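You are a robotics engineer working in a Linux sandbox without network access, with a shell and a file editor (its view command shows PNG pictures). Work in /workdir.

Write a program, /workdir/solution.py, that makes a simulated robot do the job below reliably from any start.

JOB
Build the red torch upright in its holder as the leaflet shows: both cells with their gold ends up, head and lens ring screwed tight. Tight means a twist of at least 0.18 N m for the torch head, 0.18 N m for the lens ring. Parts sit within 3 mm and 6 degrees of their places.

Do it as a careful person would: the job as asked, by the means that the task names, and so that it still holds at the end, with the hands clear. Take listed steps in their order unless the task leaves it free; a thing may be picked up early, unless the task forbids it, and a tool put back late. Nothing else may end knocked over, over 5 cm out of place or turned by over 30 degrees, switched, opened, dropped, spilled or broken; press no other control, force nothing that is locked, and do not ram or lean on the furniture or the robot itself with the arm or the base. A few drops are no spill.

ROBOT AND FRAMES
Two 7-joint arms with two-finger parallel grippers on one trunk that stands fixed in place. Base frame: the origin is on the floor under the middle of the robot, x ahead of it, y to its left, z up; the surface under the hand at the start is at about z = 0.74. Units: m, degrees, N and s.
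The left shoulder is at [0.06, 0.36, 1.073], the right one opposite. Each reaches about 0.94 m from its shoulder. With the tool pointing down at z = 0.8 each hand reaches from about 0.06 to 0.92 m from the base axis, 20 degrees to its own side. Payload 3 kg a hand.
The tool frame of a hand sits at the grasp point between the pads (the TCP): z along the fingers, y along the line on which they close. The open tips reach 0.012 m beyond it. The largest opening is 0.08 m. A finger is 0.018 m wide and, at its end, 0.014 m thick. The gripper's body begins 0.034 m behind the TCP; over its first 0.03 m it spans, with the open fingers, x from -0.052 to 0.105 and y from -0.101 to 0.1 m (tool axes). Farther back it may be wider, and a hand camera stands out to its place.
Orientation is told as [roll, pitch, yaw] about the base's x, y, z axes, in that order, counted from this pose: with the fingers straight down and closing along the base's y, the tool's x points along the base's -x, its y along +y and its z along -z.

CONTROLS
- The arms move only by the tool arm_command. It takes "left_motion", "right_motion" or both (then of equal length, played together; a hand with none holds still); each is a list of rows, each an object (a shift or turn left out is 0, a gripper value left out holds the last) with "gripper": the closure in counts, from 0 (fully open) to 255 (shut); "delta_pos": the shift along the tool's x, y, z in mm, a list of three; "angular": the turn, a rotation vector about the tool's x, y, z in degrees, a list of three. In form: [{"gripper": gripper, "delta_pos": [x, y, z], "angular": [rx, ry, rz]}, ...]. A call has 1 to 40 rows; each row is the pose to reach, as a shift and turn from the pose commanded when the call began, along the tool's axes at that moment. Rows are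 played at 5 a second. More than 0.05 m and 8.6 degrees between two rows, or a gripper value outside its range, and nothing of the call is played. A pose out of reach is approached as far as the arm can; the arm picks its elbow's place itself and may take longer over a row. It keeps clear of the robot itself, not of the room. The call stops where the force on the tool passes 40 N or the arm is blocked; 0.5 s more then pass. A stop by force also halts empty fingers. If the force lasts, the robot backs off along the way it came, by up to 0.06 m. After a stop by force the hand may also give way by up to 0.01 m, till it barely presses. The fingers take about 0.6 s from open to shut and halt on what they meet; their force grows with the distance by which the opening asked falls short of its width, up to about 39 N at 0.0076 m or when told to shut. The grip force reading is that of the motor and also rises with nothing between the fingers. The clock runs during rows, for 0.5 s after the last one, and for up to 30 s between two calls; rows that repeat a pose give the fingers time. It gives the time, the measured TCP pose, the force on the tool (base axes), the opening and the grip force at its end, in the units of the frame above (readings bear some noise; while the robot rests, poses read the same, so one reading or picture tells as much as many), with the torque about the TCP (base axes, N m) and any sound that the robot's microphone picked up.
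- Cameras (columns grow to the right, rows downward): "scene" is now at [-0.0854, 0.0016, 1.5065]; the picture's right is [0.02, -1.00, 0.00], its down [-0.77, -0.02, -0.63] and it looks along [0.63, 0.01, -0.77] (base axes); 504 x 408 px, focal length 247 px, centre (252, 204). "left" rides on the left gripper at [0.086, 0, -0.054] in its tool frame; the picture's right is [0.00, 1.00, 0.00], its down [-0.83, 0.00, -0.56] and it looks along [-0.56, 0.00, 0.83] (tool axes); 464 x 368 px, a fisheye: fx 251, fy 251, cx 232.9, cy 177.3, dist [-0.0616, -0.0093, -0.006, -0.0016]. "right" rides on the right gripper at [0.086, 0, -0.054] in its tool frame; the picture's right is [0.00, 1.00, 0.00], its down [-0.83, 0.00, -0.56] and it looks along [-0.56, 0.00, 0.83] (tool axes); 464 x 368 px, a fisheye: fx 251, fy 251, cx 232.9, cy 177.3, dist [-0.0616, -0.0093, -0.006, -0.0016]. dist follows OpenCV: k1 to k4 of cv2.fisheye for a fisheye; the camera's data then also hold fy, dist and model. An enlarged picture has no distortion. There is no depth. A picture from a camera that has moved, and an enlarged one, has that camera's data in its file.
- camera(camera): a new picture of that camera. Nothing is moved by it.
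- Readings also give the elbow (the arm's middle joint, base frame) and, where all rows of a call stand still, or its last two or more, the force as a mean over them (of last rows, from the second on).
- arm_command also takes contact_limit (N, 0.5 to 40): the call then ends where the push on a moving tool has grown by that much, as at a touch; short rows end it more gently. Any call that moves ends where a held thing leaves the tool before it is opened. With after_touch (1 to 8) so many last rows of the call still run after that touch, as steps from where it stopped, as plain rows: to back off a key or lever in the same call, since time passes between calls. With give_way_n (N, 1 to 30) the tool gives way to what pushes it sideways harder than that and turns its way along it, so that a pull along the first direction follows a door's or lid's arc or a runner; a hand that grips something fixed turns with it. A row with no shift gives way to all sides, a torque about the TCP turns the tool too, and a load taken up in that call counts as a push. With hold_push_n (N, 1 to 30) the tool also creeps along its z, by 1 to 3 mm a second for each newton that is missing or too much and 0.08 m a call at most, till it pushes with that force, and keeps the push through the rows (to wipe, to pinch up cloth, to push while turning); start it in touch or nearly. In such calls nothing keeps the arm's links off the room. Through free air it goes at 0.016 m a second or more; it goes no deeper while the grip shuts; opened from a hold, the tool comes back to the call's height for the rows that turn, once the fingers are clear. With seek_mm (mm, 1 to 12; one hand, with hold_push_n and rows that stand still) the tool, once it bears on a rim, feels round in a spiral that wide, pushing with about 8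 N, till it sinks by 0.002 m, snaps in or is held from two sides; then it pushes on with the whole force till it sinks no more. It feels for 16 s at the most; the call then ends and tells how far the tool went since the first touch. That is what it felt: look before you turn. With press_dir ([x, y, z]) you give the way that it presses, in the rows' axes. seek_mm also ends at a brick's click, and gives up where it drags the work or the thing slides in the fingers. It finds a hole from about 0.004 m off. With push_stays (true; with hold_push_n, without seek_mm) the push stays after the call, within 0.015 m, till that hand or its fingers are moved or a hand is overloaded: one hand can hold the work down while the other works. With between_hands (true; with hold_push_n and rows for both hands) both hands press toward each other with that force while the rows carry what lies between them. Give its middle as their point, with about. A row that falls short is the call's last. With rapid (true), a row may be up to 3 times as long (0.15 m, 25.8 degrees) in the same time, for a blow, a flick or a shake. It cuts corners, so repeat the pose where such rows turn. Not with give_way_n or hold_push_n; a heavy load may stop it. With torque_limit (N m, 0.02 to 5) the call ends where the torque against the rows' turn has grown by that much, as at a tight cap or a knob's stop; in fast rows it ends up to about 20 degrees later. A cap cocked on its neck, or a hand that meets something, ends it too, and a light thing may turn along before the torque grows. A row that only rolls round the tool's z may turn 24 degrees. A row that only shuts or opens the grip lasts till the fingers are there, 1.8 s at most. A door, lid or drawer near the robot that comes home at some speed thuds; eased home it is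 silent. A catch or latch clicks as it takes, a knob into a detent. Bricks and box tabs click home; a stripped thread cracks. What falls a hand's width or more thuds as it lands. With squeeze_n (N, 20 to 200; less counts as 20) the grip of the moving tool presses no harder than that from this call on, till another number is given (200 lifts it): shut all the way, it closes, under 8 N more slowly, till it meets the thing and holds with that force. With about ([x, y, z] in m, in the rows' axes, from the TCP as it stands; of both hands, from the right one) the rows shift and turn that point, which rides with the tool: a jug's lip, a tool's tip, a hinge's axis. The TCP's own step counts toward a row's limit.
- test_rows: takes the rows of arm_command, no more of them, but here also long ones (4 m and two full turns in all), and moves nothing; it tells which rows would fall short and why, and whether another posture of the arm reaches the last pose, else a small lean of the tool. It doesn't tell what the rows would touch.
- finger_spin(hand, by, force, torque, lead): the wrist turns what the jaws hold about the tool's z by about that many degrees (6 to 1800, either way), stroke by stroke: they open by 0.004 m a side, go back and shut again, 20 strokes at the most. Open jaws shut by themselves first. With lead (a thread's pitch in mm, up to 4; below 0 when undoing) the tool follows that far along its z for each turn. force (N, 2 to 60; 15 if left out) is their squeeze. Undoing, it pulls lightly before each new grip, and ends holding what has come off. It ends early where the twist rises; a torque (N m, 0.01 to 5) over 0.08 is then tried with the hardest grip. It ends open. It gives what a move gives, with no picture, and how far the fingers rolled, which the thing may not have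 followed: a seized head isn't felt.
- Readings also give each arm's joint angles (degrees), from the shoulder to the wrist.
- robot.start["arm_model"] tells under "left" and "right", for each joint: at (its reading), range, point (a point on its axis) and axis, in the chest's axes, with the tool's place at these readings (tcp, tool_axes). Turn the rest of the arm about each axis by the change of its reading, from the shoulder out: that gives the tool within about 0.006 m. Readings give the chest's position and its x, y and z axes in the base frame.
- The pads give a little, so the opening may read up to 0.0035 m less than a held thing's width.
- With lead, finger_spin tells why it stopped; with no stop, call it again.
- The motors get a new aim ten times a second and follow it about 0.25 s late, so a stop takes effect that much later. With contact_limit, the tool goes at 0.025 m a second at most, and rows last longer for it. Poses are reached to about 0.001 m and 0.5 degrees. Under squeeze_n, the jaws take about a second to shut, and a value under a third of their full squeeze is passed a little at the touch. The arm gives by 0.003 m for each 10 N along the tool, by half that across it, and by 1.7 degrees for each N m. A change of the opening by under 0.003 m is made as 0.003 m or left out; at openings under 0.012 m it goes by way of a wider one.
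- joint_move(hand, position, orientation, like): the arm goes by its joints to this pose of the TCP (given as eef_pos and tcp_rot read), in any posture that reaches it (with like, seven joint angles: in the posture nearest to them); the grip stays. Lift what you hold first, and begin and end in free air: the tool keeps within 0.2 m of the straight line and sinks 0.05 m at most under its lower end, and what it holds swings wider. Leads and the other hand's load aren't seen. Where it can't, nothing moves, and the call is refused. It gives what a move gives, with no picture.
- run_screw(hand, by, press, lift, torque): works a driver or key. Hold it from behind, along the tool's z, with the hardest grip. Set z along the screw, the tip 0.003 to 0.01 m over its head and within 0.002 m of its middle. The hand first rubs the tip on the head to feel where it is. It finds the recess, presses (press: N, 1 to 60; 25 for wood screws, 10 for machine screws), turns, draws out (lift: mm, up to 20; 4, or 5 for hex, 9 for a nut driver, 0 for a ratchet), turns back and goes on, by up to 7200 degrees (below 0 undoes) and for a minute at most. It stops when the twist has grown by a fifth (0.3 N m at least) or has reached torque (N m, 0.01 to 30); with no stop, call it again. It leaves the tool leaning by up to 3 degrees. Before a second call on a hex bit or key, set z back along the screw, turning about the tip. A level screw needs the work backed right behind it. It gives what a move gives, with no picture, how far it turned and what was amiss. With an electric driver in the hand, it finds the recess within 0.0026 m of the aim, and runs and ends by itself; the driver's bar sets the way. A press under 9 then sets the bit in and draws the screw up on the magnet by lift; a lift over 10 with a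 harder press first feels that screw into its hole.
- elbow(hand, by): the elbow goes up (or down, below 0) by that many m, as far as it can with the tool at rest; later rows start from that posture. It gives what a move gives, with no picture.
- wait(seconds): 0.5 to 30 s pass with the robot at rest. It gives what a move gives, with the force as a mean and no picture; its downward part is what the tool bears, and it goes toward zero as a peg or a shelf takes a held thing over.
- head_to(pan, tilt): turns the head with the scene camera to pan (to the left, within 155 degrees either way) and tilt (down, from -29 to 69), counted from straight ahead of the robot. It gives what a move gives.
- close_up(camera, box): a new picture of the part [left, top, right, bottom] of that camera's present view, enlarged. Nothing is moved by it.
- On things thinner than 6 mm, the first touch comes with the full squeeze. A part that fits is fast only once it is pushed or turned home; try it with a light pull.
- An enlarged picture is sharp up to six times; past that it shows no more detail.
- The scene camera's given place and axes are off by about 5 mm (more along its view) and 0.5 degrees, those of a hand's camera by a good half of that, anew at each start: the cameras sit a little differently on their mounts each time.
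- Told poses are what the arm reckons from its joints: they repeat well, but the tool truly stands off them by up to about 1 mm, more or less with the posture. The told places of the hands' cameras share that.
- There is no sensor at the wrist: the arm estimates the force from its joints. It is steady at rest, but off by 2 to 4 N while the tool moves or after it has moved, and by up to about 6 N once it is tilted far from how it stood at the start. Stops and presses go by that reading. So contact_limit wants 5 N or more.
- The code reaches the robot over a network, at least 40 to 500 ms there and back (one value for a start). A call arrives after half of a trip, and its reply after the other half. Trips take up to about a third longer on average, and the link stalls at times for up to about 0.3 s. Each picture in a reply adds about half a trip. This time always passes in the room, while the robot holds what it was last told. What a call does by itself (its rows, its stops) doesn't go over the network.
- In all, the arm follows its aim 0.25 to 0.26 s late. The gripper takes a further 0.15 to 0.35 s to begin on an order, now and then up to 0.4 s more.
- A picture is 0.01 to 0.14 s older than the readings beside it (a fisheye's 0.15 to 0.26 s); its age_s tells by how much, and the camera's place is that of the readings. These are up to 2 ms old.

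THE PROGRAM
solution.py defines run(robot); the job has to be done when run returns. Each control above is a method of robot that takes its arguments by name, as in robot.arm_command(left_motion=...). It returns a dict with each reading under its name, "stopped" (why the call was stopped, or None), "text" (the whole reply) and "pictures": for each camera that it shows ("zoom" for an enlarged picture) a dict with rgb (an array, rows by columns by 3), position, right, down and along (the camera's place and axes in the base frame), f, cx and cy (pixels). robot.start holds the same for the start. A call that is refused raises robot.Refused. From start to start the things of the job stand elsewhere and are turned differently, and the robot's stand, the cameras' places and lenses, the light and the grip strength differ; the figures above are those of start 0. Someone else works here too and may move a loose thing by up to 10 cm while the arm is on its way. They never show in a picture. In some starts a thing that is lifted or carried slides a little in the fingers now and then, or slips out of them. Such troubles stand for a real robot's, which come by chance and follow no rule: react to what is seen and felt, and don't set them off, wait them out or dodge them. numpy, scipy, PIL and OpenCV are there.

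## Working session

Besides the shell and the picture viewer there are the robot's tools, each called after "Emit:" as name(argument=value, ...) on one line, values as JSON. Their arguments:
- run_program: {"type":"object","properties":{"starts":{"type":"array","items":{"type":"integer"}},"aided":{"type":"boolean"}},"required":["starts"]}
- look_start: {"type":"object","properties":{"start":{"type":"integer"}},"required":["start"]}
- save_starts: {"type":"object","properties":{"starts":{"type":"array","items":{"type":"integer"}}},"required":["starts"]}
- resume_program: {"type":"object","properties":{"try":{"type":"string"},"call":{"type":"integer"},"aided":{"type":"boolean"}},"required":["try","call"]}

Start 0 reads:
time: 0.0
left_eef_pos: [0.5321, 0.3361, 1.0058]
left_tcp_rot: [0.0, -0.1, 0.0]
left_ft_force: [0.0, 0.0, 0.0]
left_ft_torque: [0.0, 0.0, 0.0]
left_finger_gap: 0.08
left_grasp_force: 0.0
left_joint angles: [1.2, -8.0, 1.7, 138.2, 0.3, 49.7, 2.7]
left_elbow: [0.0979, 0.357, 1.3972]
right_eef_pos: [0.5284, -0.1039, 1.055]
right_tcp_rot: [0.0, 0.0, 0.0]
right_ft_force: [0.0, 0.0, 0.0]
right_ft_torque: [0.0, 0.0, 0.0]
right_finger_gap: 0.08
right_grasp_force: 0.0
right_joint angles: [23.5, -1.4, 5.1, 122.7, 0.1, 58.7, 28.6]
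right_elbow: [0.1252, -0.3241, 1.3909]
chest position: [0.0001, 0.0003, 1.073]
chest axes: [[1.0, 0.0, 0.0], [0.0, 1.0, 0.0], [0.0, 0.0, 1.0]]
head pan, tilt: [1.2, 50.7]
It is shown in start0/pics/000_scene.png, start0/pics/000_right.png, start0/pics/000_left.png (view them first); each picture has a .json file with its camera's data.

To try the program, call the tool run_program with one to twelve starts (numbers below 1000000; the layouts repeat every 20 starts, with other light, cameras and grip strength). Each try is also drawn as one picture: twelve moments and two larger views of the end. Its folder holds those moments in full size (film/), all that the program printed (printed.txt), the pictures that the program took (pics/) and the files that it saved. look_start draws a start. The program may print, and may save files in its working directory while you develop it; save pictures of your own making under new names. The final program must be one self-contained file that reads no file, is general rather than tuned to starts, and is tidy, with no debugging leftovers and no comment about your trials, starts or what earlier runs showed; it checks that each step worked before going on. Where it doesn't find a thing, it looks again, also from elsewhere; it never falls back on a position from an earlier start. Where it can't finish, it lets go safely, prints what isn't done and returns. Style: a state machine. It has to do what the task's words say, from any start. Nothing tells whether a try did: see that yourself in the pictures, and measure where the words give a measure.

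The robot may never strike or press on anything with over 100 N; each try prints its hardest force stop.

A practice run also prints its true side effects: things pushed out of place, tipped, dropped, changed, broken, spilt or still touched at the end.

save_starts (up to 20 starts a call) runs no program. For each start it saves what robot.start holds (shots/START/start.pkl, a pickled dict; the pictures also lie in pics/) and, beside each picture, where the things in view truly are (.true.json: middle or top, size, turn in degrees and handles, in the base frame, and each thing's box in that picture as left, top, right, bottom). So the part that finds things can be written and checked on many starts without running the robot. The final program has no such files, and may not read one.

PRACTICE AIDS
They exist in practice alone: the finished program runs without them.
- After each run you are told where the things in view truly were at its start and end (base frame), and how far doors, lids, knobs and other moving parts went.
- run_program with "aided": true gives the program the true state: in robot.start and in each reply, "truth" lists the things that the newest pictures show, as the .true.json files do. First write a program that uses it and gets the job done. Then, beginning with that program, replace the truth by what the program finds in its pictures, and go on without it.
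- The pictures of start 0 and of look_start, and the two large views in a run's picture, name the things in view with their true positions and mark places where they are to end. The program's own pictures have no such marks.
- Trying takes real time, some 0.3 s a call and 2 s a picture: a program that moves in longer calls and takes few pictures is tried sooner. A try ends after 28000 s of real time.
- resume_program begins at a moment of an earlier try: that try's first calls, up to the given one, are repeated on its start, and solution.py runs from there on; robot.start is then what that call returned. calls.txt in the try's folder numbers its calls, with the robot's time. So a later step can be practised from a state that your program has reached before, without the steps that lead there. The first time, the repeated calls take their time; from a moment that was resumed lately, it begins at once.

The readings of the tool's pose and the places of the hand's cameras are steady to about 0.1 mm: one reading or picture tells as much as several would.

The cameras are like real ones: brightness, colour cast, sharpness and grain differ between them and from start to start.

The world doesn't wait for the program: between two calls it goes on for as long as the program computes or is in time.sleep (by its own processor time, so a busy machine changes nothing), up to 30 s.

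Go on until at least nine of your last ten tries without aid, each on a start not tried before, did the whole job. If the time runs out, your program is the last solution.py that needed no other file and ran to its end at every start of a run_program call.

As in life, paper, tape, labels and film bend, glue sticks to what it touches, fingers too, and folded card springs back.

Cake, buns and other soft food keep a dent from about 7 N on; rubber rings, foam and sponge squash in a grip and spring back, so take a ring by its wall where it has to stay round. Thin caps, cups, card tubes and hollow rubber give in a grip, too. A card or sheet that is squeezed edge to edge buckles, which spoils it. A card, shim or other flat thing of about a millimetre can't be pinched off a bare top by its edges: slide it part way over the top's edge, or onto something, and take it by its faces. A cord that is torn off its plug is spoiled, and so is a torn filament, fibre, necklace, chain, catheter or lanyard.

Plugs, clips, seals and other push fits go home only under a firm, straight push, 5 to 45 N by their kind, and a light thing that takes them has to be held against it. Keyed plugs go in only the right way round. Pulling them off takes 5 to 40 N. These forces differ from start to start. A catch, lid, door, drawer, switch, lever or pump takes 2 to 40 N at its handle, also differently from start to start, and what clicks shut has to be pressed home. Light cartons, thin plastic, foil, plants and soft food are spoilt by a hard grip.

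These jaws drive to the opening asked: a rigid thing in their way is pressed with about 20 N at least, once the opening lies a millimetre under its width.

```bash
cd /workdir && ls -laR . | head -50 && cat start0/pics/*.json; nproc; free -g; python3 -V; python3 -c "import cv2, numpy, scipy; print(cv2.__version__, numpy.__version__, scipy.__version__)"
```

```text
.:
total 16
drwxr-xr-x  4 agent agent 4096 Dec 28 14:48 .
drwxr-xr-x 22 root  root  4096 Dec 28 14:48 ..
drwxr-xr-x  2 agent agent 4096 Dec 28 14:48 pics
drwxr-xr-x  3 agent agent 4096 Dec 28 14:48 start0

./pics:
total 8
drwxr-xr-x 2 agent agent 4096 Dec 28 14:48 .
drwxr-xr-x 4 agent agent 4096 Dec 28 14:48 ..

./start0:
total 12
drwxr-xr-x 3 agent agent 4096 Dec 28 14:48 .
drwxr-xr-x 4 agent agent 4096 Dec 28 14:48 ..
drwxr-xr-x 2 agent agent 4096 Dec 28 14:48 pics

./start0/pics:
total 876
drwxr-xr-x 2 agent agent   4096 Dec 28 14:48 .
drwxr-xr-x 3 agent agent   4096 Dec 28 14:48 ..
-rw-r--r-- 1 agent agent    271 Jan  1  1970 000_left.json
-rw-r--r-- 1 agent agent 239454 Jan  1  1970 000_left.png
-rw-r--r-- 1 agent agent    271 Jan  1  1970 000_right.json
-rw-r--r-- 1 agent agent 293185 Jan  1  1970 000_right.png
-rw-r--r-- 1 agent agent    197 Jan  1  1970 000_scene.json
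-rw-r--r-- 1 agent agent 338626 Jan  1  1970 000_scene.png
{"position": [0.445, 0.3364, 1.0592], "right": [0.0001, 1.0, 0.0004], "down": [0.8257, -0.0004, 0.5641], "along": [0.5641, 0.0004, -0.8257], "f": 251.0, "cx": 232.9, "cy": 177.3, "fy": 251.0, "dist": [-0.0616, -0.0093, -0.006, -0.0016], "model": "fisheye", "age_s": 0.24}{"position": [0.4431, -0.1043, 1.1099], "right": [-0.0005, 1.0, -0.0004], "down": [0.8265, 0.0006, 0.563], "along": [0.563, -0.0, -0.8265], "f": 251.0, "cx": 232.9, "cy": 177.3, "fy": 251.0, "dist": [-0.0616, -0.0093, -0.006, -0.0016], "model": "fisheye", "age_s": 0.219}{"position": [-0.0854, 0.0016, 1.5065], "right": [0.0205, -0.9998, 0.0], "down": [-0.7739, -0.0159, -0.6331], "along": [0.633, 0.013, -0.7741], "f": 246.7, "cx": 252.0, "cy": 204.0, "age_s": 0.113}2
               total        used        free      shared  buff/cache   available
Mem:               3           0           3           0           0           3
Swap:              0           0           0
Python 3.13.15
4.12.0 2.3.5 1.16.1
```

View /workdir/start0/pics/000_scene.png

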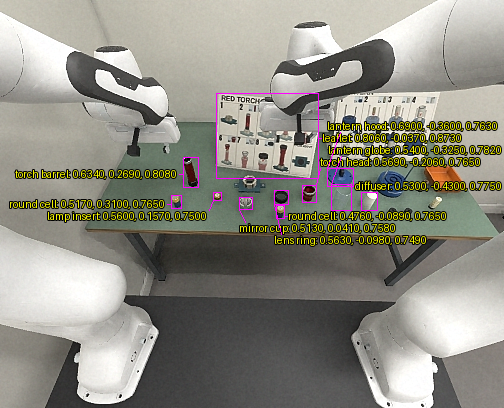

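View /workdir/start0/pics/000_right.png

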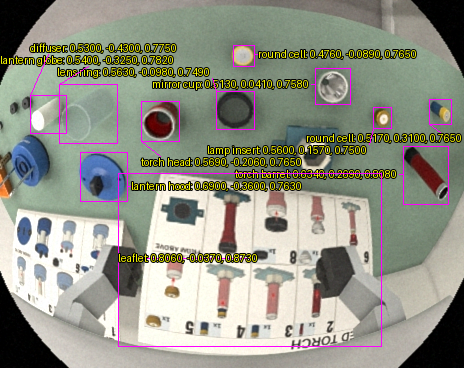

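View /workdir/start0/pics/000_left.png

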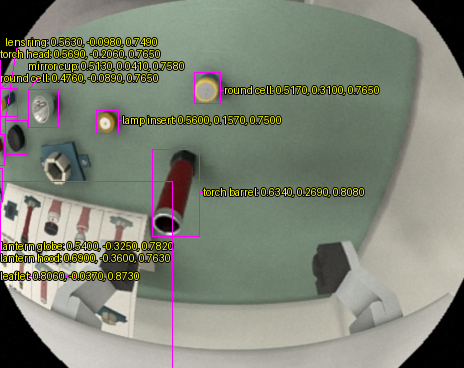

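Emit:
save_starts(starts=[0,1,2,3,4,5,6,7,8,9,10,11,12,13,14,15,16,17,18,19])

```text
shots/0: start.pkl, pics/000_scene.true.json, pics/000_right.true.json, pics/000_left.true.json
shots/1: start.pkl, pics/000_scene.true.json, pics/000_right.true.json, pics/000_left.true.json
shots/2: start.pkl, pics/000_scene.true.json, pics/000_right.true.json, pics/000_left.true.json
shots/3: start.pkl, pics/000_scene.true.json, pics/000_right.true.json, pics/000_left.true.json
shots/4: start.pkl, pics/000_scene.true.json, pics/000_right.true.json, pics/000_left.true.json
shots/5: start.pkl, pics/000_scene.true.json, pics/000_right.true.json, pics/000_left.true.json
shots/6: start.pkl, pics/000_scene.true.json, pics/000_right.true.json, pics/000_left.true.json
shots/7: start.pkl, pics/000_scene.true.json, pics/000_right.true.json, pics/000_left.true.json
shots/8: start.pkl, pics/000_scene.true.json, pics/000_right.true.json, pics/000_left.true.json
shots/9: start.pkl, pics/000_scene.true.json, pics/000_right.true.json, pics/000_left.true.json
shots/10: start.pkl, pics/000_scene.true.json, pics/000_right.true.json, pics/000_left.true.json
shots/11: start.pkl, pics/000_scene.true.json, pics/000_right.true.json, pics/000_left.true.json
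shots/12: start.pkl, pics/000_scene.true.json, pics/000_right.true.json, pics/000_left.true.json
shots/13: start.pkl, pics/000_scene.true.json, pics/000_right.true.json, pics/000_left.true.json
shots/14: start.pkl, pics/000_scene.true.json, pics/000_right.true.json, pics/000_left.true.json
shots/15: start.pkl, pics/000_scene.true.json, pics/000_right.true.json, pics/000_left.true.json
shots/16: start.pkl, pics/000_scene.true.json, pics/000_right.true.json, pics/000_left.true.json
shots/17: start.pkl, pics/000_scene.true.json, pics/000_right.true.json, pics/000_left.true.json
shots/18: start.pkl, pics/000_scene.true.json, pics/000_right.true.json, pics/000_left.true.json
shots/19: start.pkl, pics/000_scene.true.json, pics/000_right.true.json, pics/000_left.true.json
```

```bash
cd /workdir && ls -R shots | head -40; ls pics | head -20
```

```text
shots:
0
1
10
11
12
13
14
15
16
17
18
19
2
3
4
5
6
7
8
9

shots/0:
pics
start.pkl

shots/0/pics:
000_left.json
000_left.png
000_left.true.json
000_right.json
000_right.png
000_right.true.json
000_scene.json
000_scene.png
000_scene.true.json

shots/1:
pics
start.pkl
```

```bash
cd /workdir && cat shots/0/pics/000_scene.true.json; echo; python3 -c "
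import pickle
d=pickle.load(open('shots/0/start.pkl','rb'))
for k,v in d.items():
    if k=='pictures':
        for c,p in v.items(): print(c,{a:(b if a!='rgb' else b.shape) for a,b in p.items()})
    else: print(k,':',v)
"
```

```text
{"time_s": 0.0, "things": [{"name": "torch barrel", "centre": [0.634, 0.269, 0.808], "size": [0.04, 0.035, 0.136], "yaw": -122.0, "tilt": 0, "foot_top_z": [0.74, 0.876], "box": [183, 157, 198, 187]}, {"name": "round cell", "centre": [0.476, -0.089, 0.765], "size": [0.026, 0.026, 0.05], "yaw": -83.0, "tilt": 0, "foot_top_z": [0.74, 0.79], "box": [276, 205, 284, 218]}, {"name": "round cell", "centre": [0.517, 0.31, 0.765], "size": [0.026, 0.026, 0.05], "yaw": 32.0, "tilt": 0, "foot_top_z": [0.74, 0.79], "box": [171, 195, 181, 208]}, {"name": "lamp insert", "centre": [0.56, 0.157, 0.75], "size": [0.031, 0.031, 0.02], "yaw": 143.0, "tilt": 0, "foot_top_z": [0.74, 0.76], "box": [213, 192, 221, 200]}, {"name": "mirror cup", "centre": [0.513, 0.041, 0.758], "size": [0.047, 0.047, 0.036], "yaw": -2.0, "tilt": 0, "foot_top_z": [0.74, 0.776], "box": [239, 197, 252, 209]}, {"name": "torch head", "centre": [0.569, -0.206, 0.765], "size": [0.05, 0.05, 0.051], "yaw": -101.0, "tilt": 0, "foot_top_z": [0.74, 0.791], "box": [302, 185, 316, 202]}, {"name": "lens ring", "centre": [0.563, -0.098, 0.749], "size": [0.056, 0.056, 0.018], "yaw": -133.0, "tilt": 0, "foot_top_z": [0.74, 0.758], "box": [274, 190, 288, 204]}, {"name": "lantern globe", "centre": [0.54, -0.325, 0.782], "size": [0.058, 0.058, 0.085], "yaw": -90.0, "tilt": 0, "foot_top_z": [0.74, 0.825], "box": [331, 184, 351, 210]}, {"name": "leaflet", "centre": [0.806, -0.037, 0.873], "size": [0.42, 0.193, 0.265], "yaw": -99.0, "tilt": 0, "foot_top_z": [0.74, 1.005], "box": [216, 93, 318, 178]}, {"name":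 "diffuser", "centre": [0.53, -0.43, 0.775], "size": [0.036, 0.036, 0.07], "yaw": -90.0, "tilt": 0, "foot_top_z": [0.74, 0.81], "box": [361, 192, 377, 210]}, {"name": "lantern hood", "centre": [0.69, -0.36, 0.763], "size": [0.108, 0.108, 0.047], "yaw": -90.0, "tilt": 0, "foot_top_z": [0.74, 0.787], "box": [327, 168, 353, 186]}]}
stopped : None
text : time: 0.0
left_eef_pos: [0.5321, 0.3361, 1.0058]
left_tcp_rot: [0.0, -0.1, 0.0]
left_ft_force: [0.0, 0.0, 0.0]
left_ft_torque: [0.0, 0.0, 0.0]
left_finger_gap: 0.08
left_grasp_force: 0.0
left_joint angles: [1.2, -8.0, 1.7, 138.2, 0.3, 49.7, 2.7]
left_elbow: [0.0979, 0.357, 1.3972]
right_eef_pos: [0.5284, -0.1039, 1.055]
right_tcp_rot: [0.0, 0.0, 0.0]
right_ft_force: [0.0, 0.0, 0.0]
right_ft_torque: [0.0, 0.0, 0.0]
right_finger_gap: 0.08
right_grasp_force: 0.0
right_joint angles: [23.5, -1.4, 5.1, 122.7, 0.1, 58.7, 28.6]
right_elbow: [0.1252, -0.3241, 1.3909]
chest position: [0.0001, 0.0003, 1.073]
chest axes: [[1.0, 0.0, 0.0], [0.0, 1.0, 0.0], [0.0, 0.0, 1.0]]
head pan, tilt: [1.2, 50.7]
time : 0.0
left_eef_pos : [0.5321, 0.3361, 1.0058]
left_tcp_rot : [0.0, -0.1, 0.0]
left_ft_force : [0.0, 0.0, 0.0]
left_ft_torque : [0.0, 0.0, 0.0]
left_finger_gap : 0.08
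left_grasp_force : 0.0
left_joint angles : [1.2, -8.0, 1.7, 138.2, 0.3, 49.7, 2.7]
left_elbow : [0.0979, 0.357, 1.3972]
right_eef_pos : [0.5284, -0.1039, 1.055]
right_tcp_rot : [0.0, 0.0, 0.0]
right_ft_force : [0.0, 0.0, 0.0]
right_ft_torque : [0.0, 0.0, 0.0]
right_finger_gap : 0.08
right_grasp_force : 0.0
right_joint angles : [23.5, -1.4, 5.1, 122.7, 0.1, 58.7, 28.6]
right_elbow : [0.1252, -0.3241, 1.3909]
chest position : [0.0001, 0.0003, 1.073]
chest axes : [[1.0, 0.0, 0.0], [0.0, 1.0, 0.0], [0.0, 0.0, 1.0]]
head pan, tilt : [1.2, 50.7]
scene {'position': array([-0.0854,  0.0016,  1.5065]), 'right': array([ 0.0205, -0.9998,  0.    ]), 'down': array([-0.7739, -0.0159, -0.6331]), 'along': array([ 0.633 ,  0.013 , -0.7741]), 'f': 246.7, 'cx': 252.0, 'cy': 204.0, 'age_s': 0.113, 'rgb': (408, 504, 3)}
right {'position': array([ 0.4431, -0.1043,  1.1099]), 'right': array([-5.e-04,  1.e+00, -4.e-04]), 'down': array([8.265e-01, 6.000e-04, 5.630e-01]), 'along': array([ 0.563 , -0.    , -0.8265]), 'f': 251.0, 'cx': 232.9, 'cy': 177.3, 'fy': 251.0, 'dist': array([-0.0616, -0.0093, -0.006 , -0.0016]), 'model': 'fisheye', 'age_s': 0.219, 'rgb': (368, 464, 3)}
left {'position': array([0.445 , 0.3364, 1.0592]), 'right': array([1.e-04, 1.e+00, 4.e-04]), 'down': array([ 8.257e-01, -4.000e-04,  5.641e-01]), 'along': array([ 5.641e-01,  4.000e-04, -8.257e-01]), 'f': 251.0, 'cx': 232.9, 'cy': 177.3, 'fy': 251.0, 'dist': array([-0.0616, -0.0093, -0.006 , -0.0016]), 'model': 'fisheye', 'age_s': 0.24, 'rgb': (368, 464, 3)}
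arm_model : {'left': {'at': [1.19, -8.01, 1.7, 138.19, 0.29, 49.73, 2.66], 'range': [[-164.0, 164.0], [-99.0, 99.0], [-164.0, 164.0], [6.0, 174.0], [-164.0, 164.0], [-33.0, 179.0], [-209.0, 119.0]], 'point': [[0.06, 0.36, 0.0], [0.06, 0.36, 0.0], [0.016, 0.3609, 0.3129], [0.0976, 0.3568, 0.3244], [0.4438, 0.3401, 0.1396], [0.4438, 0.3401, 0.1396], [0.5318, 0.336, 0.0328]], 'axis': [[0.0, 0.0, -1.0], [0.0208, 0.9998, 0.0], [0.1393, -0.0029, -0.9903], [0.0503, 0.9987, 0.0041], [-0.7631, 0.0357, 0.6453], [0.0469, 0.9989, 0.0002], [-0.0015, -0.0001, 1.0]], 'slides': [False, False, False, False, False, False, False], 'tcp': [0.532, 0.336, -0.0672], 'tool_axes': [[-1.0, 0.0006, -0.0015], [0.0006, 1.0, 0.0001], [0.0015, 0.0001, -1.0]]}, 'right': {'at': [23.52, -1.4, 5.14, 122.69, 0.14, 58.72, 28.58], 'range': [[-164.0, 164.0], [-99.0, 99.0], [-164.0, 164.0], [6.0, 174.0], [-164.0, 164.0], [-33.0, 179.0], [-209.0, 119.0]], 'point': [[0.06, -0.36, 0.0], [0.06, -0.36, 0.0], [0.0529, -0.3631, 0.3159], [0.1253, -0.3235, 0.3179], [0.451, -0.1459, 0.1889], [0.451, -0.1459, 0.1889], [0.5282, -0.1038, 0.0819]], 'axis': [[0.0, 0.0, 1.0], [-0.399, 0.9169, 0.0], [-0.0224, -0.0097, 0.9997], [-0.4795, 0.8775, -0.0022], [0.7504, 0.4088, -0.5195], [-0.4785, 0.8781, -0.0002], [-0.0001, -0.0003, -1.0]], 'slides': [False, False, False, False, False, False, False], 'tcp': [0.5282, -0.1038, -0.0181], 'tool_axes': [[-1.0, -0.0001, 0.0001], [-0.0001, 1.0, -0.0003], [-0.0001, -0.0003, -1.0]]}}
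```

```bash
cd /workdir && mkdir -p view && python3 -c "
import cv2, numpy as np
ims=[cv2.imread(f'shots/{i}/pics/000_scene.png')[60:280,60:504] for i in range(20)]
for k in range(2):
    s=ims[k*10:k*10+10]
    rows=[np.hstack(s[i*2:i*2+2]) for i in range(5)]
    cv2.imwrite(f'view/scenes{k}.png',cv2.resize(np.vstack(rows),None,fx=1.6,fy=1.6,interpolation=cv2.INTER_CUBIC))
"
```

```text
(no output)
```

View /workdir/view/scenes0.png

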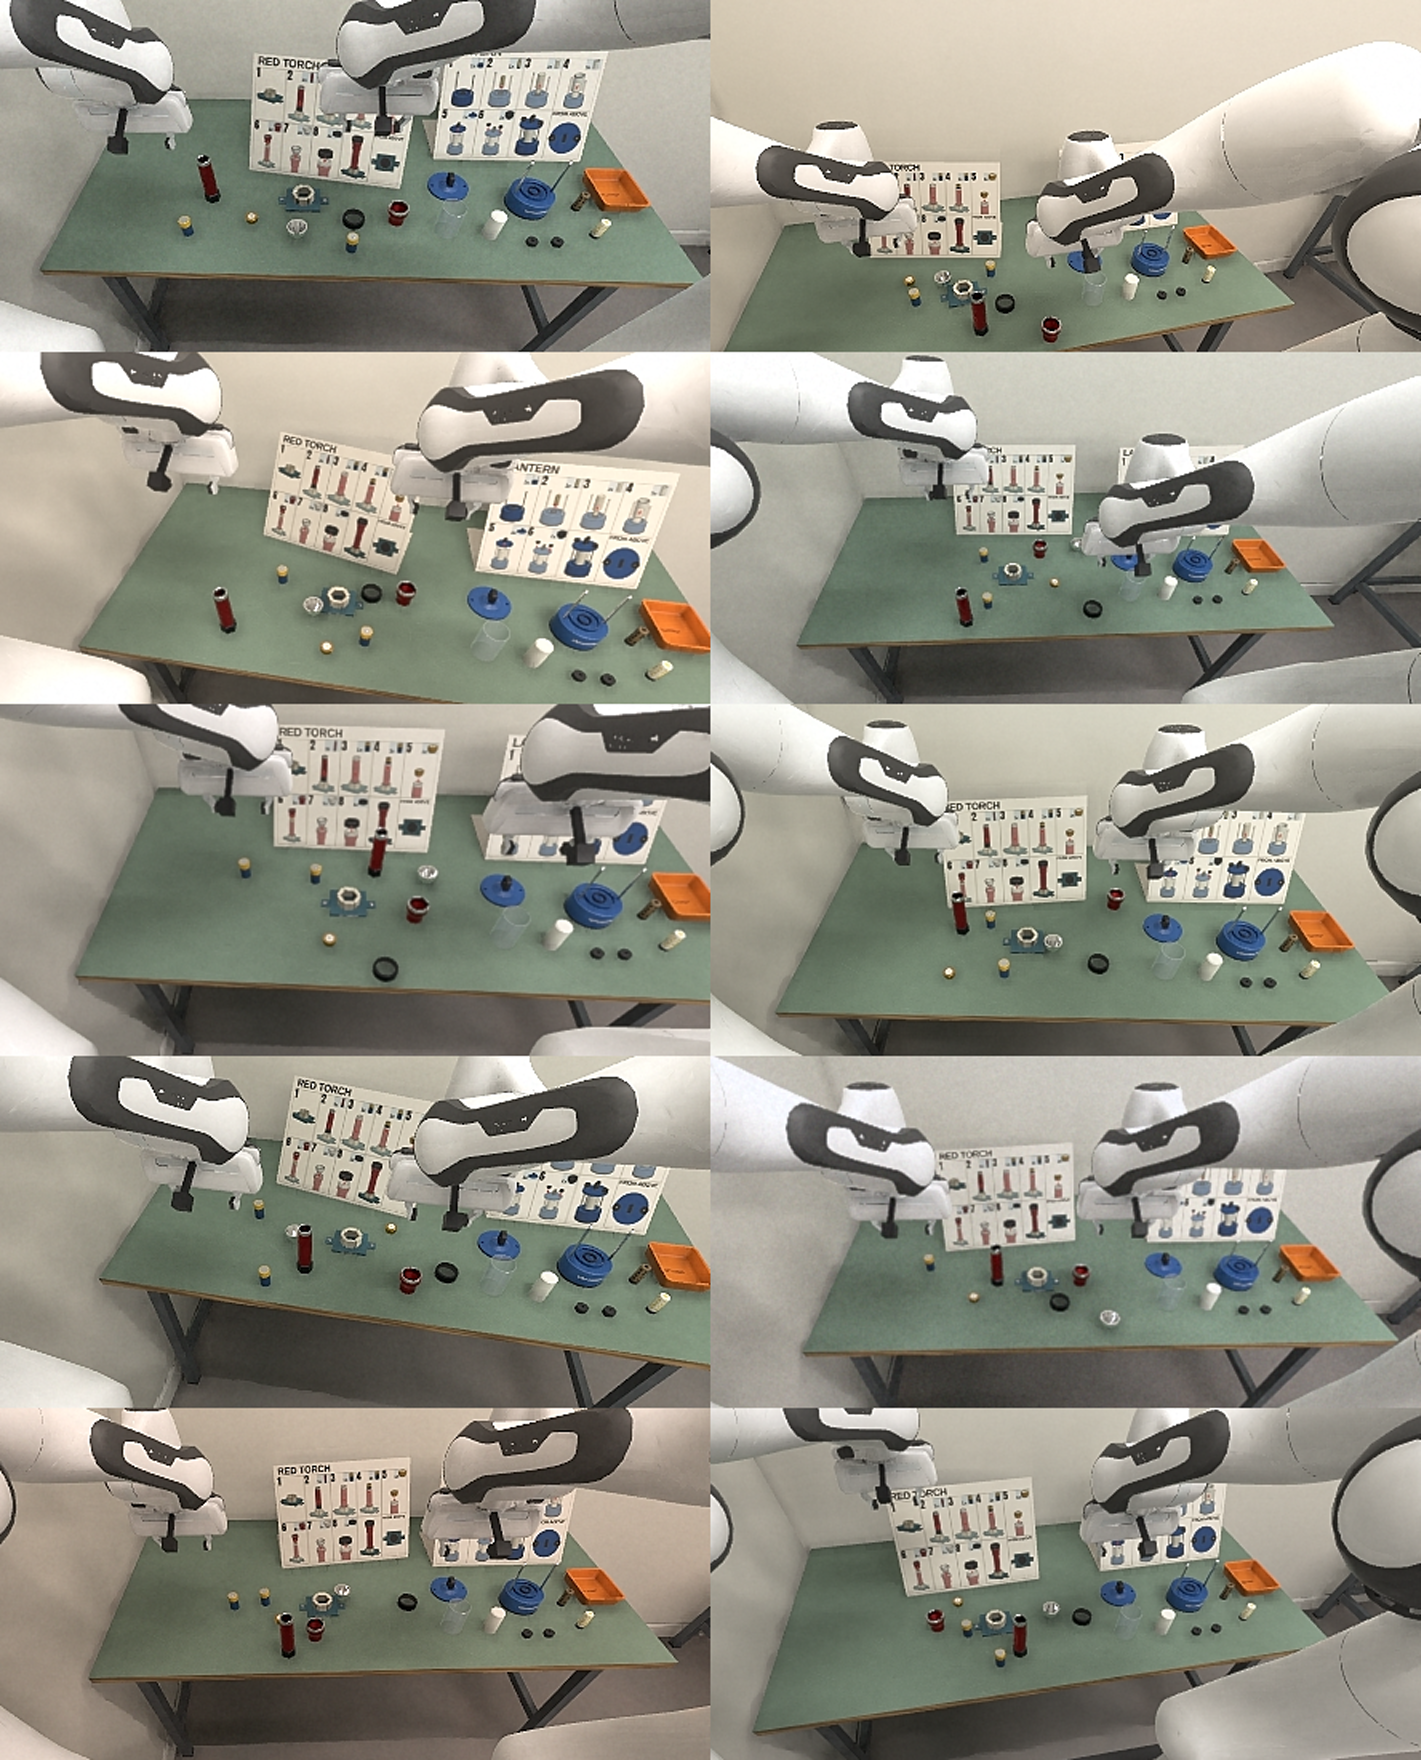

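```bash
cd /workdir && python3 -c "
import json,pickle
for i in range(20):
    th={}
    for c in ['scene','left','right']:
        for t in json.load(open(f'shots/{i}/pics/000_{c}.true.json'))['things']:
            th[(t['name'],tuple(t['centre']))]=t
    d=pickle.load(open(f'shots/{i}/start.pkl','rb'))
    print('---',i,d['left_eef_pos'],d['right_eef_pos'],d['chest position'],d['head pan, tilt'], d['pictures']['scene']['position'])
    print('  '+'; '.join(f\"{k[0]} {t['centre'][0]:.3f},{t['centre'][1]:.3f} z{t['foot_top_z']} s{t['size'][0]} t{t['tilt']}\" for k,t in sorted(th.items()) if not k[0].startswith('lantern') and k[0]!='diffuser'))
"
```

```text
--- 0 [0.5321, 0.3361, 1.0058] [0.5284, -0.1039, 1.055] [0.0001, 0.0003, 1.073] [1.2, 50.7] [-0.0854  0.0016  1.5065]
  lamp insert 0.560,0.157 z[0.74, 0.76] s0.031 t0; leaflet 0.806,-0.037 z[0.74, 1.005] s0.42 t0; lens ring 0.563,-0.098 z[0.74, 0.758] s0.056 t0; mirror cup 0.513,0.041 z[0.74, 0.776] s0.047 t0; round cell 0.476,-0.089 z[0.74, 0.79] s0.026 t0; round cell 0.517,0.310 z[0.74, 0.79] s0.026 t0; torch barrel 0.634,0.269 z[0.74, 0.876] s0.04 t0; torch head 0.569,-0.206 z[0.74, 0.791] s0.05 t0
--- 1 [0.5975, 0.1617, 0.992] [0.456, -0.26, 0.9938] [-0.0, 0.0001, 1.0729] [-11.7, 38.6] [-0.0771 -0.018   1.5242]
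  lamp insert 0.711,0.133 z[0.74, 0.76] s0.031 t0; leaflet 0.900,0.035 z[0.74, 1.005] s0.42 t0; lens ring 0.568,-0.128 z[0.74, 0.758] s0.056 t0; mirror cup 0.682,0.034 z[0.74, 0.776] s0.047 t0; round cell 0.629,0.114 z[0.74, 0.79] s0.026 t0; round cell 0.695,-0.108 z[0.74, 0.79] s0.026 t0; thumb nut 0.500,-0.630 z[0.74, 0.757] s0.026 t0; thumb nut 0.500,-0.570 z[0.74, 0.757] s0.026 t0; torch barrel 0.499,-0.051 z[0.74, 0.876] s0.04 t0; torch head 0.444,-0.223 z[0.74, 0.791] s0.05 t0
--- 2 [0.4864, 0.3347, 1.0963] [0.5148, -0.1439, 1.0738] [0.0001, -0.0002, 1.073] [8.7, 48.2] [-0.084   0.0122  1.5099]
  lamp insert 0.383,0.041 z[0.74, 0.76] s0.031 t0; leaflet 0.801,0.058 z[0.74, 1.005] s0.42 t0; lens ring 0.570,-0.055 z[0.74, 0.758] s0.056 t0; mirror cup 0.487,0.089 z[0.74, 0.776] s0.047 t0; round cell 0.420,-0.046 z[0.74, 0.79] s0.026 t0; round cell 0.584,0.188 z[0.74, 0.79] s0.026 t0; torch barrel 0.408,0.288 z[0.74, 0.876] s0.04 t0; torch head 0.566,-0.140 z[0.74, 0.791] s0.05 t0
--- 3 [0.6113, 0.1333, 1.063] [0.4385, -0.2695, 0.988] [0.0001, 0.0, 1.0729] [-2.3, 48.4] [-0.0833 -0.0032  1.5096]
  lamp insert 0.588,-0.150 z[0.74, 0.76] s0.031 t0; leaflet 0.932,-0.034 z[0.74, 1.005] s0.42 t0; lens ring 0.481,-0.250 z[0.74, 0.758] s0.056 t0; mirror cup 0.747,-0.248 z[0.74, 0.776] s0.047 t0; round cell 0.512,0.058 z[0.74, 0.79] s0.026 t0; round cell 0.708,0.075 z[0.74, 0.79] s0.026 t0; thumb nut 0.500,-0.630 z[0.74, 0.757] s0.026 t0; thumb nut 0.500,-0.570 z[0.74, 0.757] s0.026 t0; torch barrel 0.456,0.117 z[0.74, 0.876] s0.04 t0; torch head 0.727,-0.115 z[0.74, 0.791] s0.05 t0
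--- 4 [0.5725, 0.1586, 1.0243] [0.4325, -0.3465, 1.0659] [-0.0001, 0.0002, 1.073] [3.0, 53.5] [-0.0884  0.0039  1.5027]
  lamp insert 0.463,-0.025 z[0.74, 0.76] s0.031 t0; leaflet 0.874,-0.080 z[0.74, 1.005] s0.42 t0; lens ring 0.391,-0.148 z[0.74, 0.758] s0.056 t0; mirror cup 0.666,-0.269 z[0.74, 0.776] s0.047 t0; round cell 0.657,0.013 z[0.74, 0.79] s0.026 t0; round cell 0.670,0.195 z[0.74, 0.79] s0.026 t0; thumb nut 0.450,-0.620 z[0.74, 0.757] s0.026 t0; torch barrel 0.692,-0.141 z[0.74, 0.876] s0.04 t0; torch head 0.545,-0.229 z[0.74, 0.791] s0.05 t0
--- 5 [0.6144, 0.2399, 0.9999] [0.56, -0.252, 1.0173] [-0.0002, 0.0001, 1.0729] [1.0, 48.1] [-8.3000e-02  1.4000e-03  1.5101e+00]
  lamp insert 0.465,0.179 z[0.74, 0.76] s0.031 t0; leaflet 0.829,0.019 z[0.74, 1.005] s0.42 t0; lens ring 0.504,-0.207 z[0.74, 0.758] s0.056 t0; mirror cup 0.557,-0.089 z[0.74, 0.776] s0.047 t0; round cell 0.471,0.039 z[0.74, 0.79] s0.026 t0; round cell 0.642,0.084 z[0.74, 0.79] s0.026 t0; thumb nut 0.450,-0.570 z[0.74, 0.757] s0.026 t0; torch barrel 0.621,0.164 z[0.74, 0.876] s0.04 t0; torch head 0.734,-0.285 z[0.74, 0.791] s0.05 t0
--- 6 [0.4874, 0.2877, 1.0393] [0.5214, -0.1245, 1.0328] [0.0001, 0.0, 1.073] [9.9, 50.0] [-0.0859  0.0136  1.5074]
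  lamp insert 0.799,-0.074 z[0.74, 0.76] s0.031 t0; lens ring 0.660,-0.217 z[0.74, 0.758] s0.056 t0; mirror cup 0.716,0.177 z[0.74, 0.776] s0.047 t0; round cell 0.557,0.221 z[0.74, 0.79] s0.026 t0; round cell 0.797,0.295 z[0.74, 0.79] s0.026 t0; torch barrel 0.620,0.134 z[0.74, 0.876] s0.04 t0; torch head 0.601,-0.123 z[0.74, 0.791] s0.05 t0
--- 7 [0.5583, 0.2267, 1.0324] [0.5526, -0.2334, 1.0294] [0.0001, -0.0001, 1.0732] [-0.6, 46.1] [-8.110e-02 -8.000e-04  1.513e+00]
  lamp insert 0.614,0.111 z[0.74, 0.76] s0.031 t0; lens ring 0.592,-0.127 z[0.74, 0.758] s0.056 t0; mirror cup 0.513,-0.247 z[0.74, 0.776] s0.047 t0; round cell 0.745,0.250 z[0.74, 0.79] s0.026 t0; round cell 0.775,0.057 z[0.74, 0.79] s0.026 t0; torch barrel 0.680,0.045 z[0.74, 0.876] s0.04 t0; torch head 0.677,-0.195 z[0.74, 0.791] s0.05 t0
--- 8 [0.6341, 0.2536, 0.9993] [0.4937, -0.3333, 1.0766] [-0.0001, -0.0, 1.073] [-1.6, 49.7] [-0.0845 -0.0022  1.5078]
  lamp insert 0.627,0.051 z[0.74, 0.76] s0.031 t0; lens ring 0.684,-0.321 z[0.74, 0.758] s0.056 t0; mirror cup 0.715,-0.131 z[0.74, 0.776] s0.047 t0; round cell 0.688,0.185 z[0.74, 0.79] s0.026 t0; round cell 0.702,0.096 z[0.74, 0.79] s0.026 t0; thumb nut 0.550,-0.620 z[0.74, 0.757] s0.026 t0; torch barrel 0.513,0.028 z[0.74, 0.876] s0.04 t0; torch head 0.568,-0.045 z[0.74, 0.791] s0.05 t0
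--- 9 [0.6824, 0.1293, 1.0858] [0.4959, -0.3517, 1.0317] [-0.0, -0.0, 1.0729] [-9.6, 50.7] [-0.0865 -0.0131  1.5064]
  lamp insert 0.682,0.033 z[0.74, 0.76] s0.031 t0; leaflet 0.842,-0.021 z[0.74, 1.005] s0.42 t0; lens ring 0.560,-0.319 z[0.74, 0.758] s0.056 t0; mirror cup 0.586,-0.232 z[0.74, 0.776] s0.047 t0; round cell 0.443,-0.063 z[0.74, 0.79] s0.026 t0; round cell 0.558,0.013 z[0.74, 0.79] s0.026 t0; thumb nut 0.450,-0.680 z[0.74, 0.757] s0.026 t0; thumb nut 0.450,-0.620 z[0.74, 0.757] s0.026 t0; torch barrel 0.469,-0.119 z[0.74, 0.876] s0.04 t0; torch head 0.600,0.097 z[0.74, 0.791] s0.05 t0
--- 10 [0.5123, 0.1327, 1.0569] [0.5954, -0.3318, 1.0332] [-0.0001, 0.0001, 1.073] [-6.6, 47.6] [-0.0829 -0.0093  1.5108]
  lamp insert 0.636,0.109 z[0.74, 0.76] s0.031 t0; lens ring 0.515,-0.277 z[0.74, 0.758] s0.056 t0; mirror cup 0.573,-0.165 z[0.74, 0.776] s0.047 t0; round cell 0.516,0.174 z[0.74, 0.79] s0.026 t0; round cell 0.749,-0.155 z[0.74, 0.79] s0.026 t0; thumb nut 0.500,-0.620 z[0.74, 0.757] s0.026 t0; torch barrel 0.470,-0.124 z[0.74, 0.876] s0.04 t0; torch head 0.478,-0.025 z[0.74, 0.791] s0.05 t0
--- 11 [0.6403, 0.1176, 1.075] [0.4473, -0.3699, 1.0534] [-0.0002, -0.0, 1.0732] [-5.8, 45.7] [-0.0812 -0.0084  1.5135]
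  lamp insert 0.693,0.061 z[0.74, 0.76] s0.031 t0; leaflet 0.973,-0.033 z[0.74, 1.005] s0.42 t0; lens ring 0.632,-0.328 z[0.74, 0.758] s0.056 t0; mirror cup 0.767,0.003 z[0.74, 0.776] s0.047 t0; round cell 0.608,-0.184 z[0.74, 0.79] s0.026 t0; round cell 0.665,-0.163 z[0.74, 0.79] s0.026 t0; thumb nut 0.550,-0.680 z[0.74, 0.757] s0.026 t0; thumb nut 0.550,-0.620 z[0.74, 0.757] s0.026 t0; torch barrel 0.540,-0.127 z[0.74, 0.876] s0.04 t0; torch head 0.761,-0.324 z[0.74, 0.791] s0.05 t0
--- 12 [0.5936, 0.3457, 1.0352] [0.5789, -0.2618, 1.0403] [-0.0001, -0.0001, 1.0731] [2.6, 46.9] [-0.0819  0.0039  1.5118]
  lamp insert 0.633,0.206 z[0.74, 0.76] s0.031 t0; lens ring 0.729,0.050 z[0.74, 0.758] s0.056 t0; mirror cup 0.527,-0.187 z[0.74, 0.776] s0.047 t0; round cell 0.579,0.138 z[0.74, 0.79] s0.026 t0; round cell 0.668,0.365 z[0.74, 0.79] s0.026 t0; thumb nut 0.500,-0.580 z[0.74, 0.757] s0.026 t0; thumb nut 0.500,-0.520 z[0.74, 0.757] s0.026 t0; torch barrel 0.651,-0.083 z[0.74, 0.876] s0.04 t0; torch head 0.507,-0.091 z[0.74, 0.791] s0.05 t0
--- 13 [0.5437, 0.2252, 1.0789] [0.5063, -0.2052, 1.0935] [0.0, -0.0001, 1.0728] [2.4, 42.5] [-0.0782  0.0037  1.5182]
  lamp insert 0.726,0.285 z[0.74, 0.76] s0.031 t0; lens ring 0.615,-0.092 z[0.74, 0.758] s0.056 t0; mirror cup 0.681,0.095 z[0.74, 0.776] s0.047 t0; round cell 0.669,0.222 z[0.74, 0.79] s0.026 t0; round cell 0.697,-0.196 z[0.74, 0.79] s0.026 t0; torch barrel 0.793,0.070 z[0.74, 0.876] s0.04 t0; torch head 0.840,-0.100 z[0.74, 0.791] s0.05 t0
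--- 14 [0.5832, 0.3556, 1.0367] [0.5433, -0.1451, 1.0014] [0.0001, 0.0001, 1.0731] [14.3, 42.5] [-0.0808  0.0211  1.5183]
  lamp insert 0.696,0.184 z[0.74, 0.76] s0.031 t0; lens ring 0.748,-0.136 z[0.74, 0.758] s0.056 t0; mirror cup 0.793,-0.022 z[0.74, 0.776] s0.047 t0; round cell 0.543,0.276 z[0.74, 0.79] s0.026 t0; round cell 0.601,0.111 z[0.74, 0.79] s0.026 t0; torch barrel 0.806,0.210 z[0.74, 0.876] s0.04 t0; torch head 0.621,-0.062 z[0.74, 0.791] s0.05 t0
--- 15 [0.6233, 0.1103, 1.023] [0.4955, -0.3872, 1.0154] [0.0, -0.0001, 1.0729] [-2.0, 51.6] [-0.0864 -0.0026  1.5052]
  lamp insert 0.624,0.022 z[0.74, 0.76] s0.031 t0; leaflet 0.884,-0.083 z[0.74, 1.005] s0.42 t0; lens ring 0.424,-0.235 z[0.74, 0.758] s0.056 t0; mirror cup 0.419,-0.115 z[0.74, 0.776] s0.047 t0; round cell 0.540,0.045 z[0.74, 0.79] s0.026 t0; round cell 0.627,0.098 z[0.74, 0.79] s0.026 t0; thumb nut 0.450,-0.680 z[0.74, 0.757] s0.026 t0; thumb nut 0.450,-0.620 z[0.74, 0.757] s0.026 t0; torch barrel 0.588,-0.236 z[0.74, 0.876] s0.04 t0; torch head 0.457,0.067 z[0.74, 0.791] s0.05 t0
--- 16 [0.5818, 0.2084, 0.9978] [0.4775, -0.2434, 1.0088] [-0.0, 0.0001, 1.0731] [10.1, 46.1] [-0.0824  0.0146  1.5129]
  lamp insert 0.570,0.359 z[0.74, 0.76] s0.031 t0; lens ring 0.669,-0.128 z[0.74, 0.758] s0.056 t0; mirror cup 0.515,-0.073 z[0.74, 0.776] s0.047 t0; round cell 0.621,0.235 z[0.74, 0.79] s0.026 t0; round cell 0.794,0.028 z[0.74, 0.79] s0.026 t0; thumb nut 0.550,-0.580 z[0.74, 0.757] s0.026 t0; thumb nut 0.550,-0.520 z[0.74, 0.757] s0.026 t0; torch barrel 0.711,0.227 z[0.74, 0.876] s0.04 t0; torch head 0.516,0.049 z[0.74, 0.791] s0.05 t0
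--- 17 [0.6097, 0.2055, 1.07] [0.5713, -0.2967, 1.0473] [0.0001, 0.0001, 1.0731] [-12.6, 30.8] [-0.0731 -0.0203  1.5366]
  lamp insert 0.612,-0.060 z[0.74, 0.76] s0.031 t0; lens ring 0.617,-0.327 z[0.74, 0.758] s0.056 t0; mirror cup 0.704,0.068 z[0.74, 0.776] s0.047 t0; round cell 0.704,-0.180 z[0.74, 0.79] s0.026 t0; round cell 0.780,0.052 z[0.74, 0.79] s0.026 t0; thumb nut 0.600,-0.620 z[0.74, 0.757] s0.026 t0; torch barrel 0.842,0.067 z[0.74, 0.876] s0.04 t0; torch head 0.608,-0.184 z[0.74, 0.791] s0.05 t0
--- 18 [0.4083, 0.0402, 1.0707] [0.4987, -0.3118, 1.0845] [0.0, 0.0001, 1.0727] [-12.7, 48.7] [-0.0854 -0.0177  1.5091]
  lamp insert 0.760,0.103 z[0.74, 0.76] s0.031 t0; lens ring 0.573,-0.311 z[0.74, 0.758] s0.056 t0; mirror cup 0.675,-0.270 z[0.74, 0.776] s0.047 t0; round cell 0.490,0.120 z[0.74, 0.79] s0.026 t0; round cell 0.625,0.084 z[0.74, 0.79] s0.026 t0; torch barrel 0.578,-0.205 z[0.74, 0.876] s0.04 t0; torch head 0.758,0.028 z[0.74, 0.791] s0.05 t0
--- 19 [0.5222, 0.2107, 1.0104] [0.6184, -0.2564, 1.0768] [-0.0, 0.0, 1.073] [-3.5, 59.3] [-0.0949 -0.0042  1.4953]
  lamp insert 0.737,0.223 z[0.74, 0.76] s0.031 t0; leaflet 0.883,-0.050 z[0.74, 1.005] s0.42 t0; lens ring 0.492,-0.069 z[0.74, 0.758] s0.056 t0; mirror cup 0.686,0.008 z[0.74, 0.776] s0.047 t0; round cell 0.396,0.061 z[0.74, 0.79] s0.026 t0; round cell 0.605,0.215 z[0.74, 0.79] s0.026 t0; torch barrel 0.534,0.118 z[0.74, 0.876] s0.04 t0; torch head 0.678,0.133 z[0.74, 0.791] s0.05 t0
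```

```bash
cd /workdir && cat > solution.py <<'EOF'
import numpy as np, pickle
from scipy.spatial.transform import Rotation as Rot
R0=np.diag([-1.,1,-1])
def rot(rpy): return Rot.from_euler('xyz',rpy,degrees=True).as_matrix()@R0
def run(robot):
    r=robot.close_up(camera='scene',box=[228,92,320,162])
    print(r['text'])
    print({k:(v if k!='rgb' else v.shape) for k,v in r['pictures']['zoom'].items()})
    r=robot.joint_move(hand='left',position=[0.70,0.0,0.98],orientation=[0,-20,0])
    print(r['text'])
    r=robot.camera(camera='left')
    print(r['text'])
    r=robot.close_up(camera='left',box=[80,60,390,300])
    print({k:(v if k!='rgb' else v.shape) for k,v in r['pictures']['zoom'].items()})
    r=robot.arm_command(left_motion=[{'delta_pos':[10,0,0]}])
    print(r['text'], r.keys(), r['pictures'].keys())
    print(r.get('truth'))
EOF
```

```text
(no output)
```

Emit:
run_program(starts=[8], aided=true)

```text
start 8: the program ran to its end; ended at 5 s after 5 calls; force stops 0; side effects: none; picture: runs/002_start8/film.png
truly, at the start (base frame, m): torch barrel middle [0.513, 0.028, 0.808], turned 66.0 degrees; round cell middle [0.702, 0.096, 0.765], turned 33.0 degrees; round cell middle [0.688, 0.185, 0.765], turned 131.0 degrees; lamp insert middle [0.627, 0.051, 0.75], turned 59.0 degrees; mirror cup middle [0.715, -0.131, 0.758], turned 177.0 degrees; torch head middle [0.568, -0.045, 0.765], turned 92.0 degrees; lens ring middle [0.684, -0.321, 0.749], turned -175.0 degrees; lantern globe middle [0.59, -0.425, 0.782], turned -90.0 degrees; diffuser middle [0.58, -0.53, 0.775], turned -90.0 degrees; lantern hood middle [0.74, -0.46, 0.763], turned -90.0 degrees; thumb nut middle [0.55, -0.62, 0.748], turned -90.0 degrees
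truly, at the end (base frame, m): torch barrel middle [0.513, 0.028, 0.808], turned 66.0 degrees; round cell middle [0.702, 0.096, 0.765], turned 33.0 degrees; round cell middle [0.688, 0.185, 0.765], turned 131.0 degrees; lamp insert middle [0.627, 0.051, 0.75], turned 59.0 degrees; mirror cup middle [0.715, -0.131, 0.758], turned 177.0 degrees; torch head middle [0.568, -0.045, 0.765], turned 92.0 degrees; lens ring middle [0.684, -0.321, 0.749], turned -175.0 degrees; lantern globe middle [0.59, -0.425, 0.782], turned -90.0 degrees; leaflet middle [0.976, -0.151, 0.873], turned -84.0 degrees; diffuser middle [0.58, -0.53, 0.775], turned -90.0 degrees; lantern hood middle [0.74, -0.46, 0.763], turned -90.0 degrees; thumb nut middle [0.55, -0.62, 0.748], turned -90.0 degrees

right_finger_gap: 0.0799
right_grasp_force: 0.1
right_joint angles: [-0.5, -19.8, 3.8, 138.9, 1.5, 60.9, 2.3]
right_elbow: [0.0299, -0.354, 1.3982]
left joints allow a turn about the tool's z of: [270.0, -110.0]
chest position: [-0.0001, -0.0, 1.073]
chest axes: [[1.0, 0.0, 0.0], [0.0, 1.0, 0.0], [0.0, 0.0, 1.0]]
head pan, tilt: [-1.6, 49.7] dict_keys(['stopped', 'text', 'time', 'left_eef_pos', 'left_tcp_rot', 'left_ft_force', 'left_ft_torque', 'left_finger_gap', 'left_grasp_force', 'left_joint angles', 'left_elbow', 'right_eef_pos', 'right_tcp_rot', 'right_ft_force', 'right_ft_torque', 'right_finger_gap', 'right_grasp_force', 'right_joint angles', 'right_elbow', "left joints allow a turn about the tool's z of", 'chest position', 'chest axes', 'head pan, tilt', 'truth', 'pictures']) dict_keys([])
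[{'name': 'torch barrel', 'centre': [0.513, 0.028, 0.808], 'size': [0.04, 0.035, 0.136], 'yaw': 66.0, 'tilt': 0, 'foot_top_z': [0.74, 0.876]}, {'name': 'round cell', 'centre': [0.702, 0.096, 0.765], 'size': [0.026, 0.026, 0.05], 'yaw': 33.0, 'tilt': 0, 'foot_top_z': [0.74, 0.79]}, {'name': 'round cell', 'centre': [0.688, 0.185, 0.765], 'size': [0.026, 0.026, 0.05], 'yaw': 131.0, 'tilt': 0, 'foot_top_z': [0.74, 0.79]}, {'name': 'lamp insert', 'centre': [0.627, 0.051, 0.75], 'size': [0.031, 0.031, 0.02], 'yaw': 59.0, 'tilt': 0, 'foot_top_z': [0.74, 0.76]}, {'name': 'mirror cup', 'centre': [0.715, -0.131, 0.758], 'size': [0.047, 0.047, 0.036], 'yaw': 177.0, 'tilt': 0, 'foot_top_z': [0.74, 0.776]}, {'name': 'torch head', 'centre': [0.568, -0.045, 0.765], 'size': [0.05, 0.05, 0.051], 'yaw': 92.0, 'tilt': 0, 'foot_top_z': [0.74, 0.791]}, {'name': 'lens ring', 'centre': [0.684, -0.321, 0.749], 'size': [0.056, 0.056, 0.018], 'yaw': -175.0, 'tilt': 0, 'foot_top_z': [0.74, 0.758]}, {'name': 'lantern globe', 'centre': [0.59, -0.425, 0.782], 'size': [0.058, 0.058, 0.085], 'yaw': -90.0, 'tilt': 0, 'foot_top_z': [0.74, 0.825]}, {'name': 'leaflet', 'centre': [0.976, -0.151, 0.873], 'size': [0.42, 0.193, 0.265], 'yaw': -84.0, 'tilt': 0, 'foot_top_z': [0.74, 1.005]}, {'name': 'diffuser', 'centre': [0.58, -0.53, 0.775], 'size': [0.036, 0.036, 0.07], 'yaw': -90.0, 'tilt': 0, 'foot_top_z': [0.74, 0.81]}, {'name': 'lantern hood', 'centre': [0.74, -0.46, 0.763], 'size': [0.108, 0.108, 0.047], 'yaw': -90.0, 'tilt': 0, 'foot_top_z': [0.74, 0.787]}, {'name': 'thumb nut', 'centre': [0.55, -0.62, 0.748], 'size': [0.026, 0.026, 0.017], 'yaw': -90.0, 'tilt': 0, 'foot_top_z': [0.74, 0.757]}]
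```

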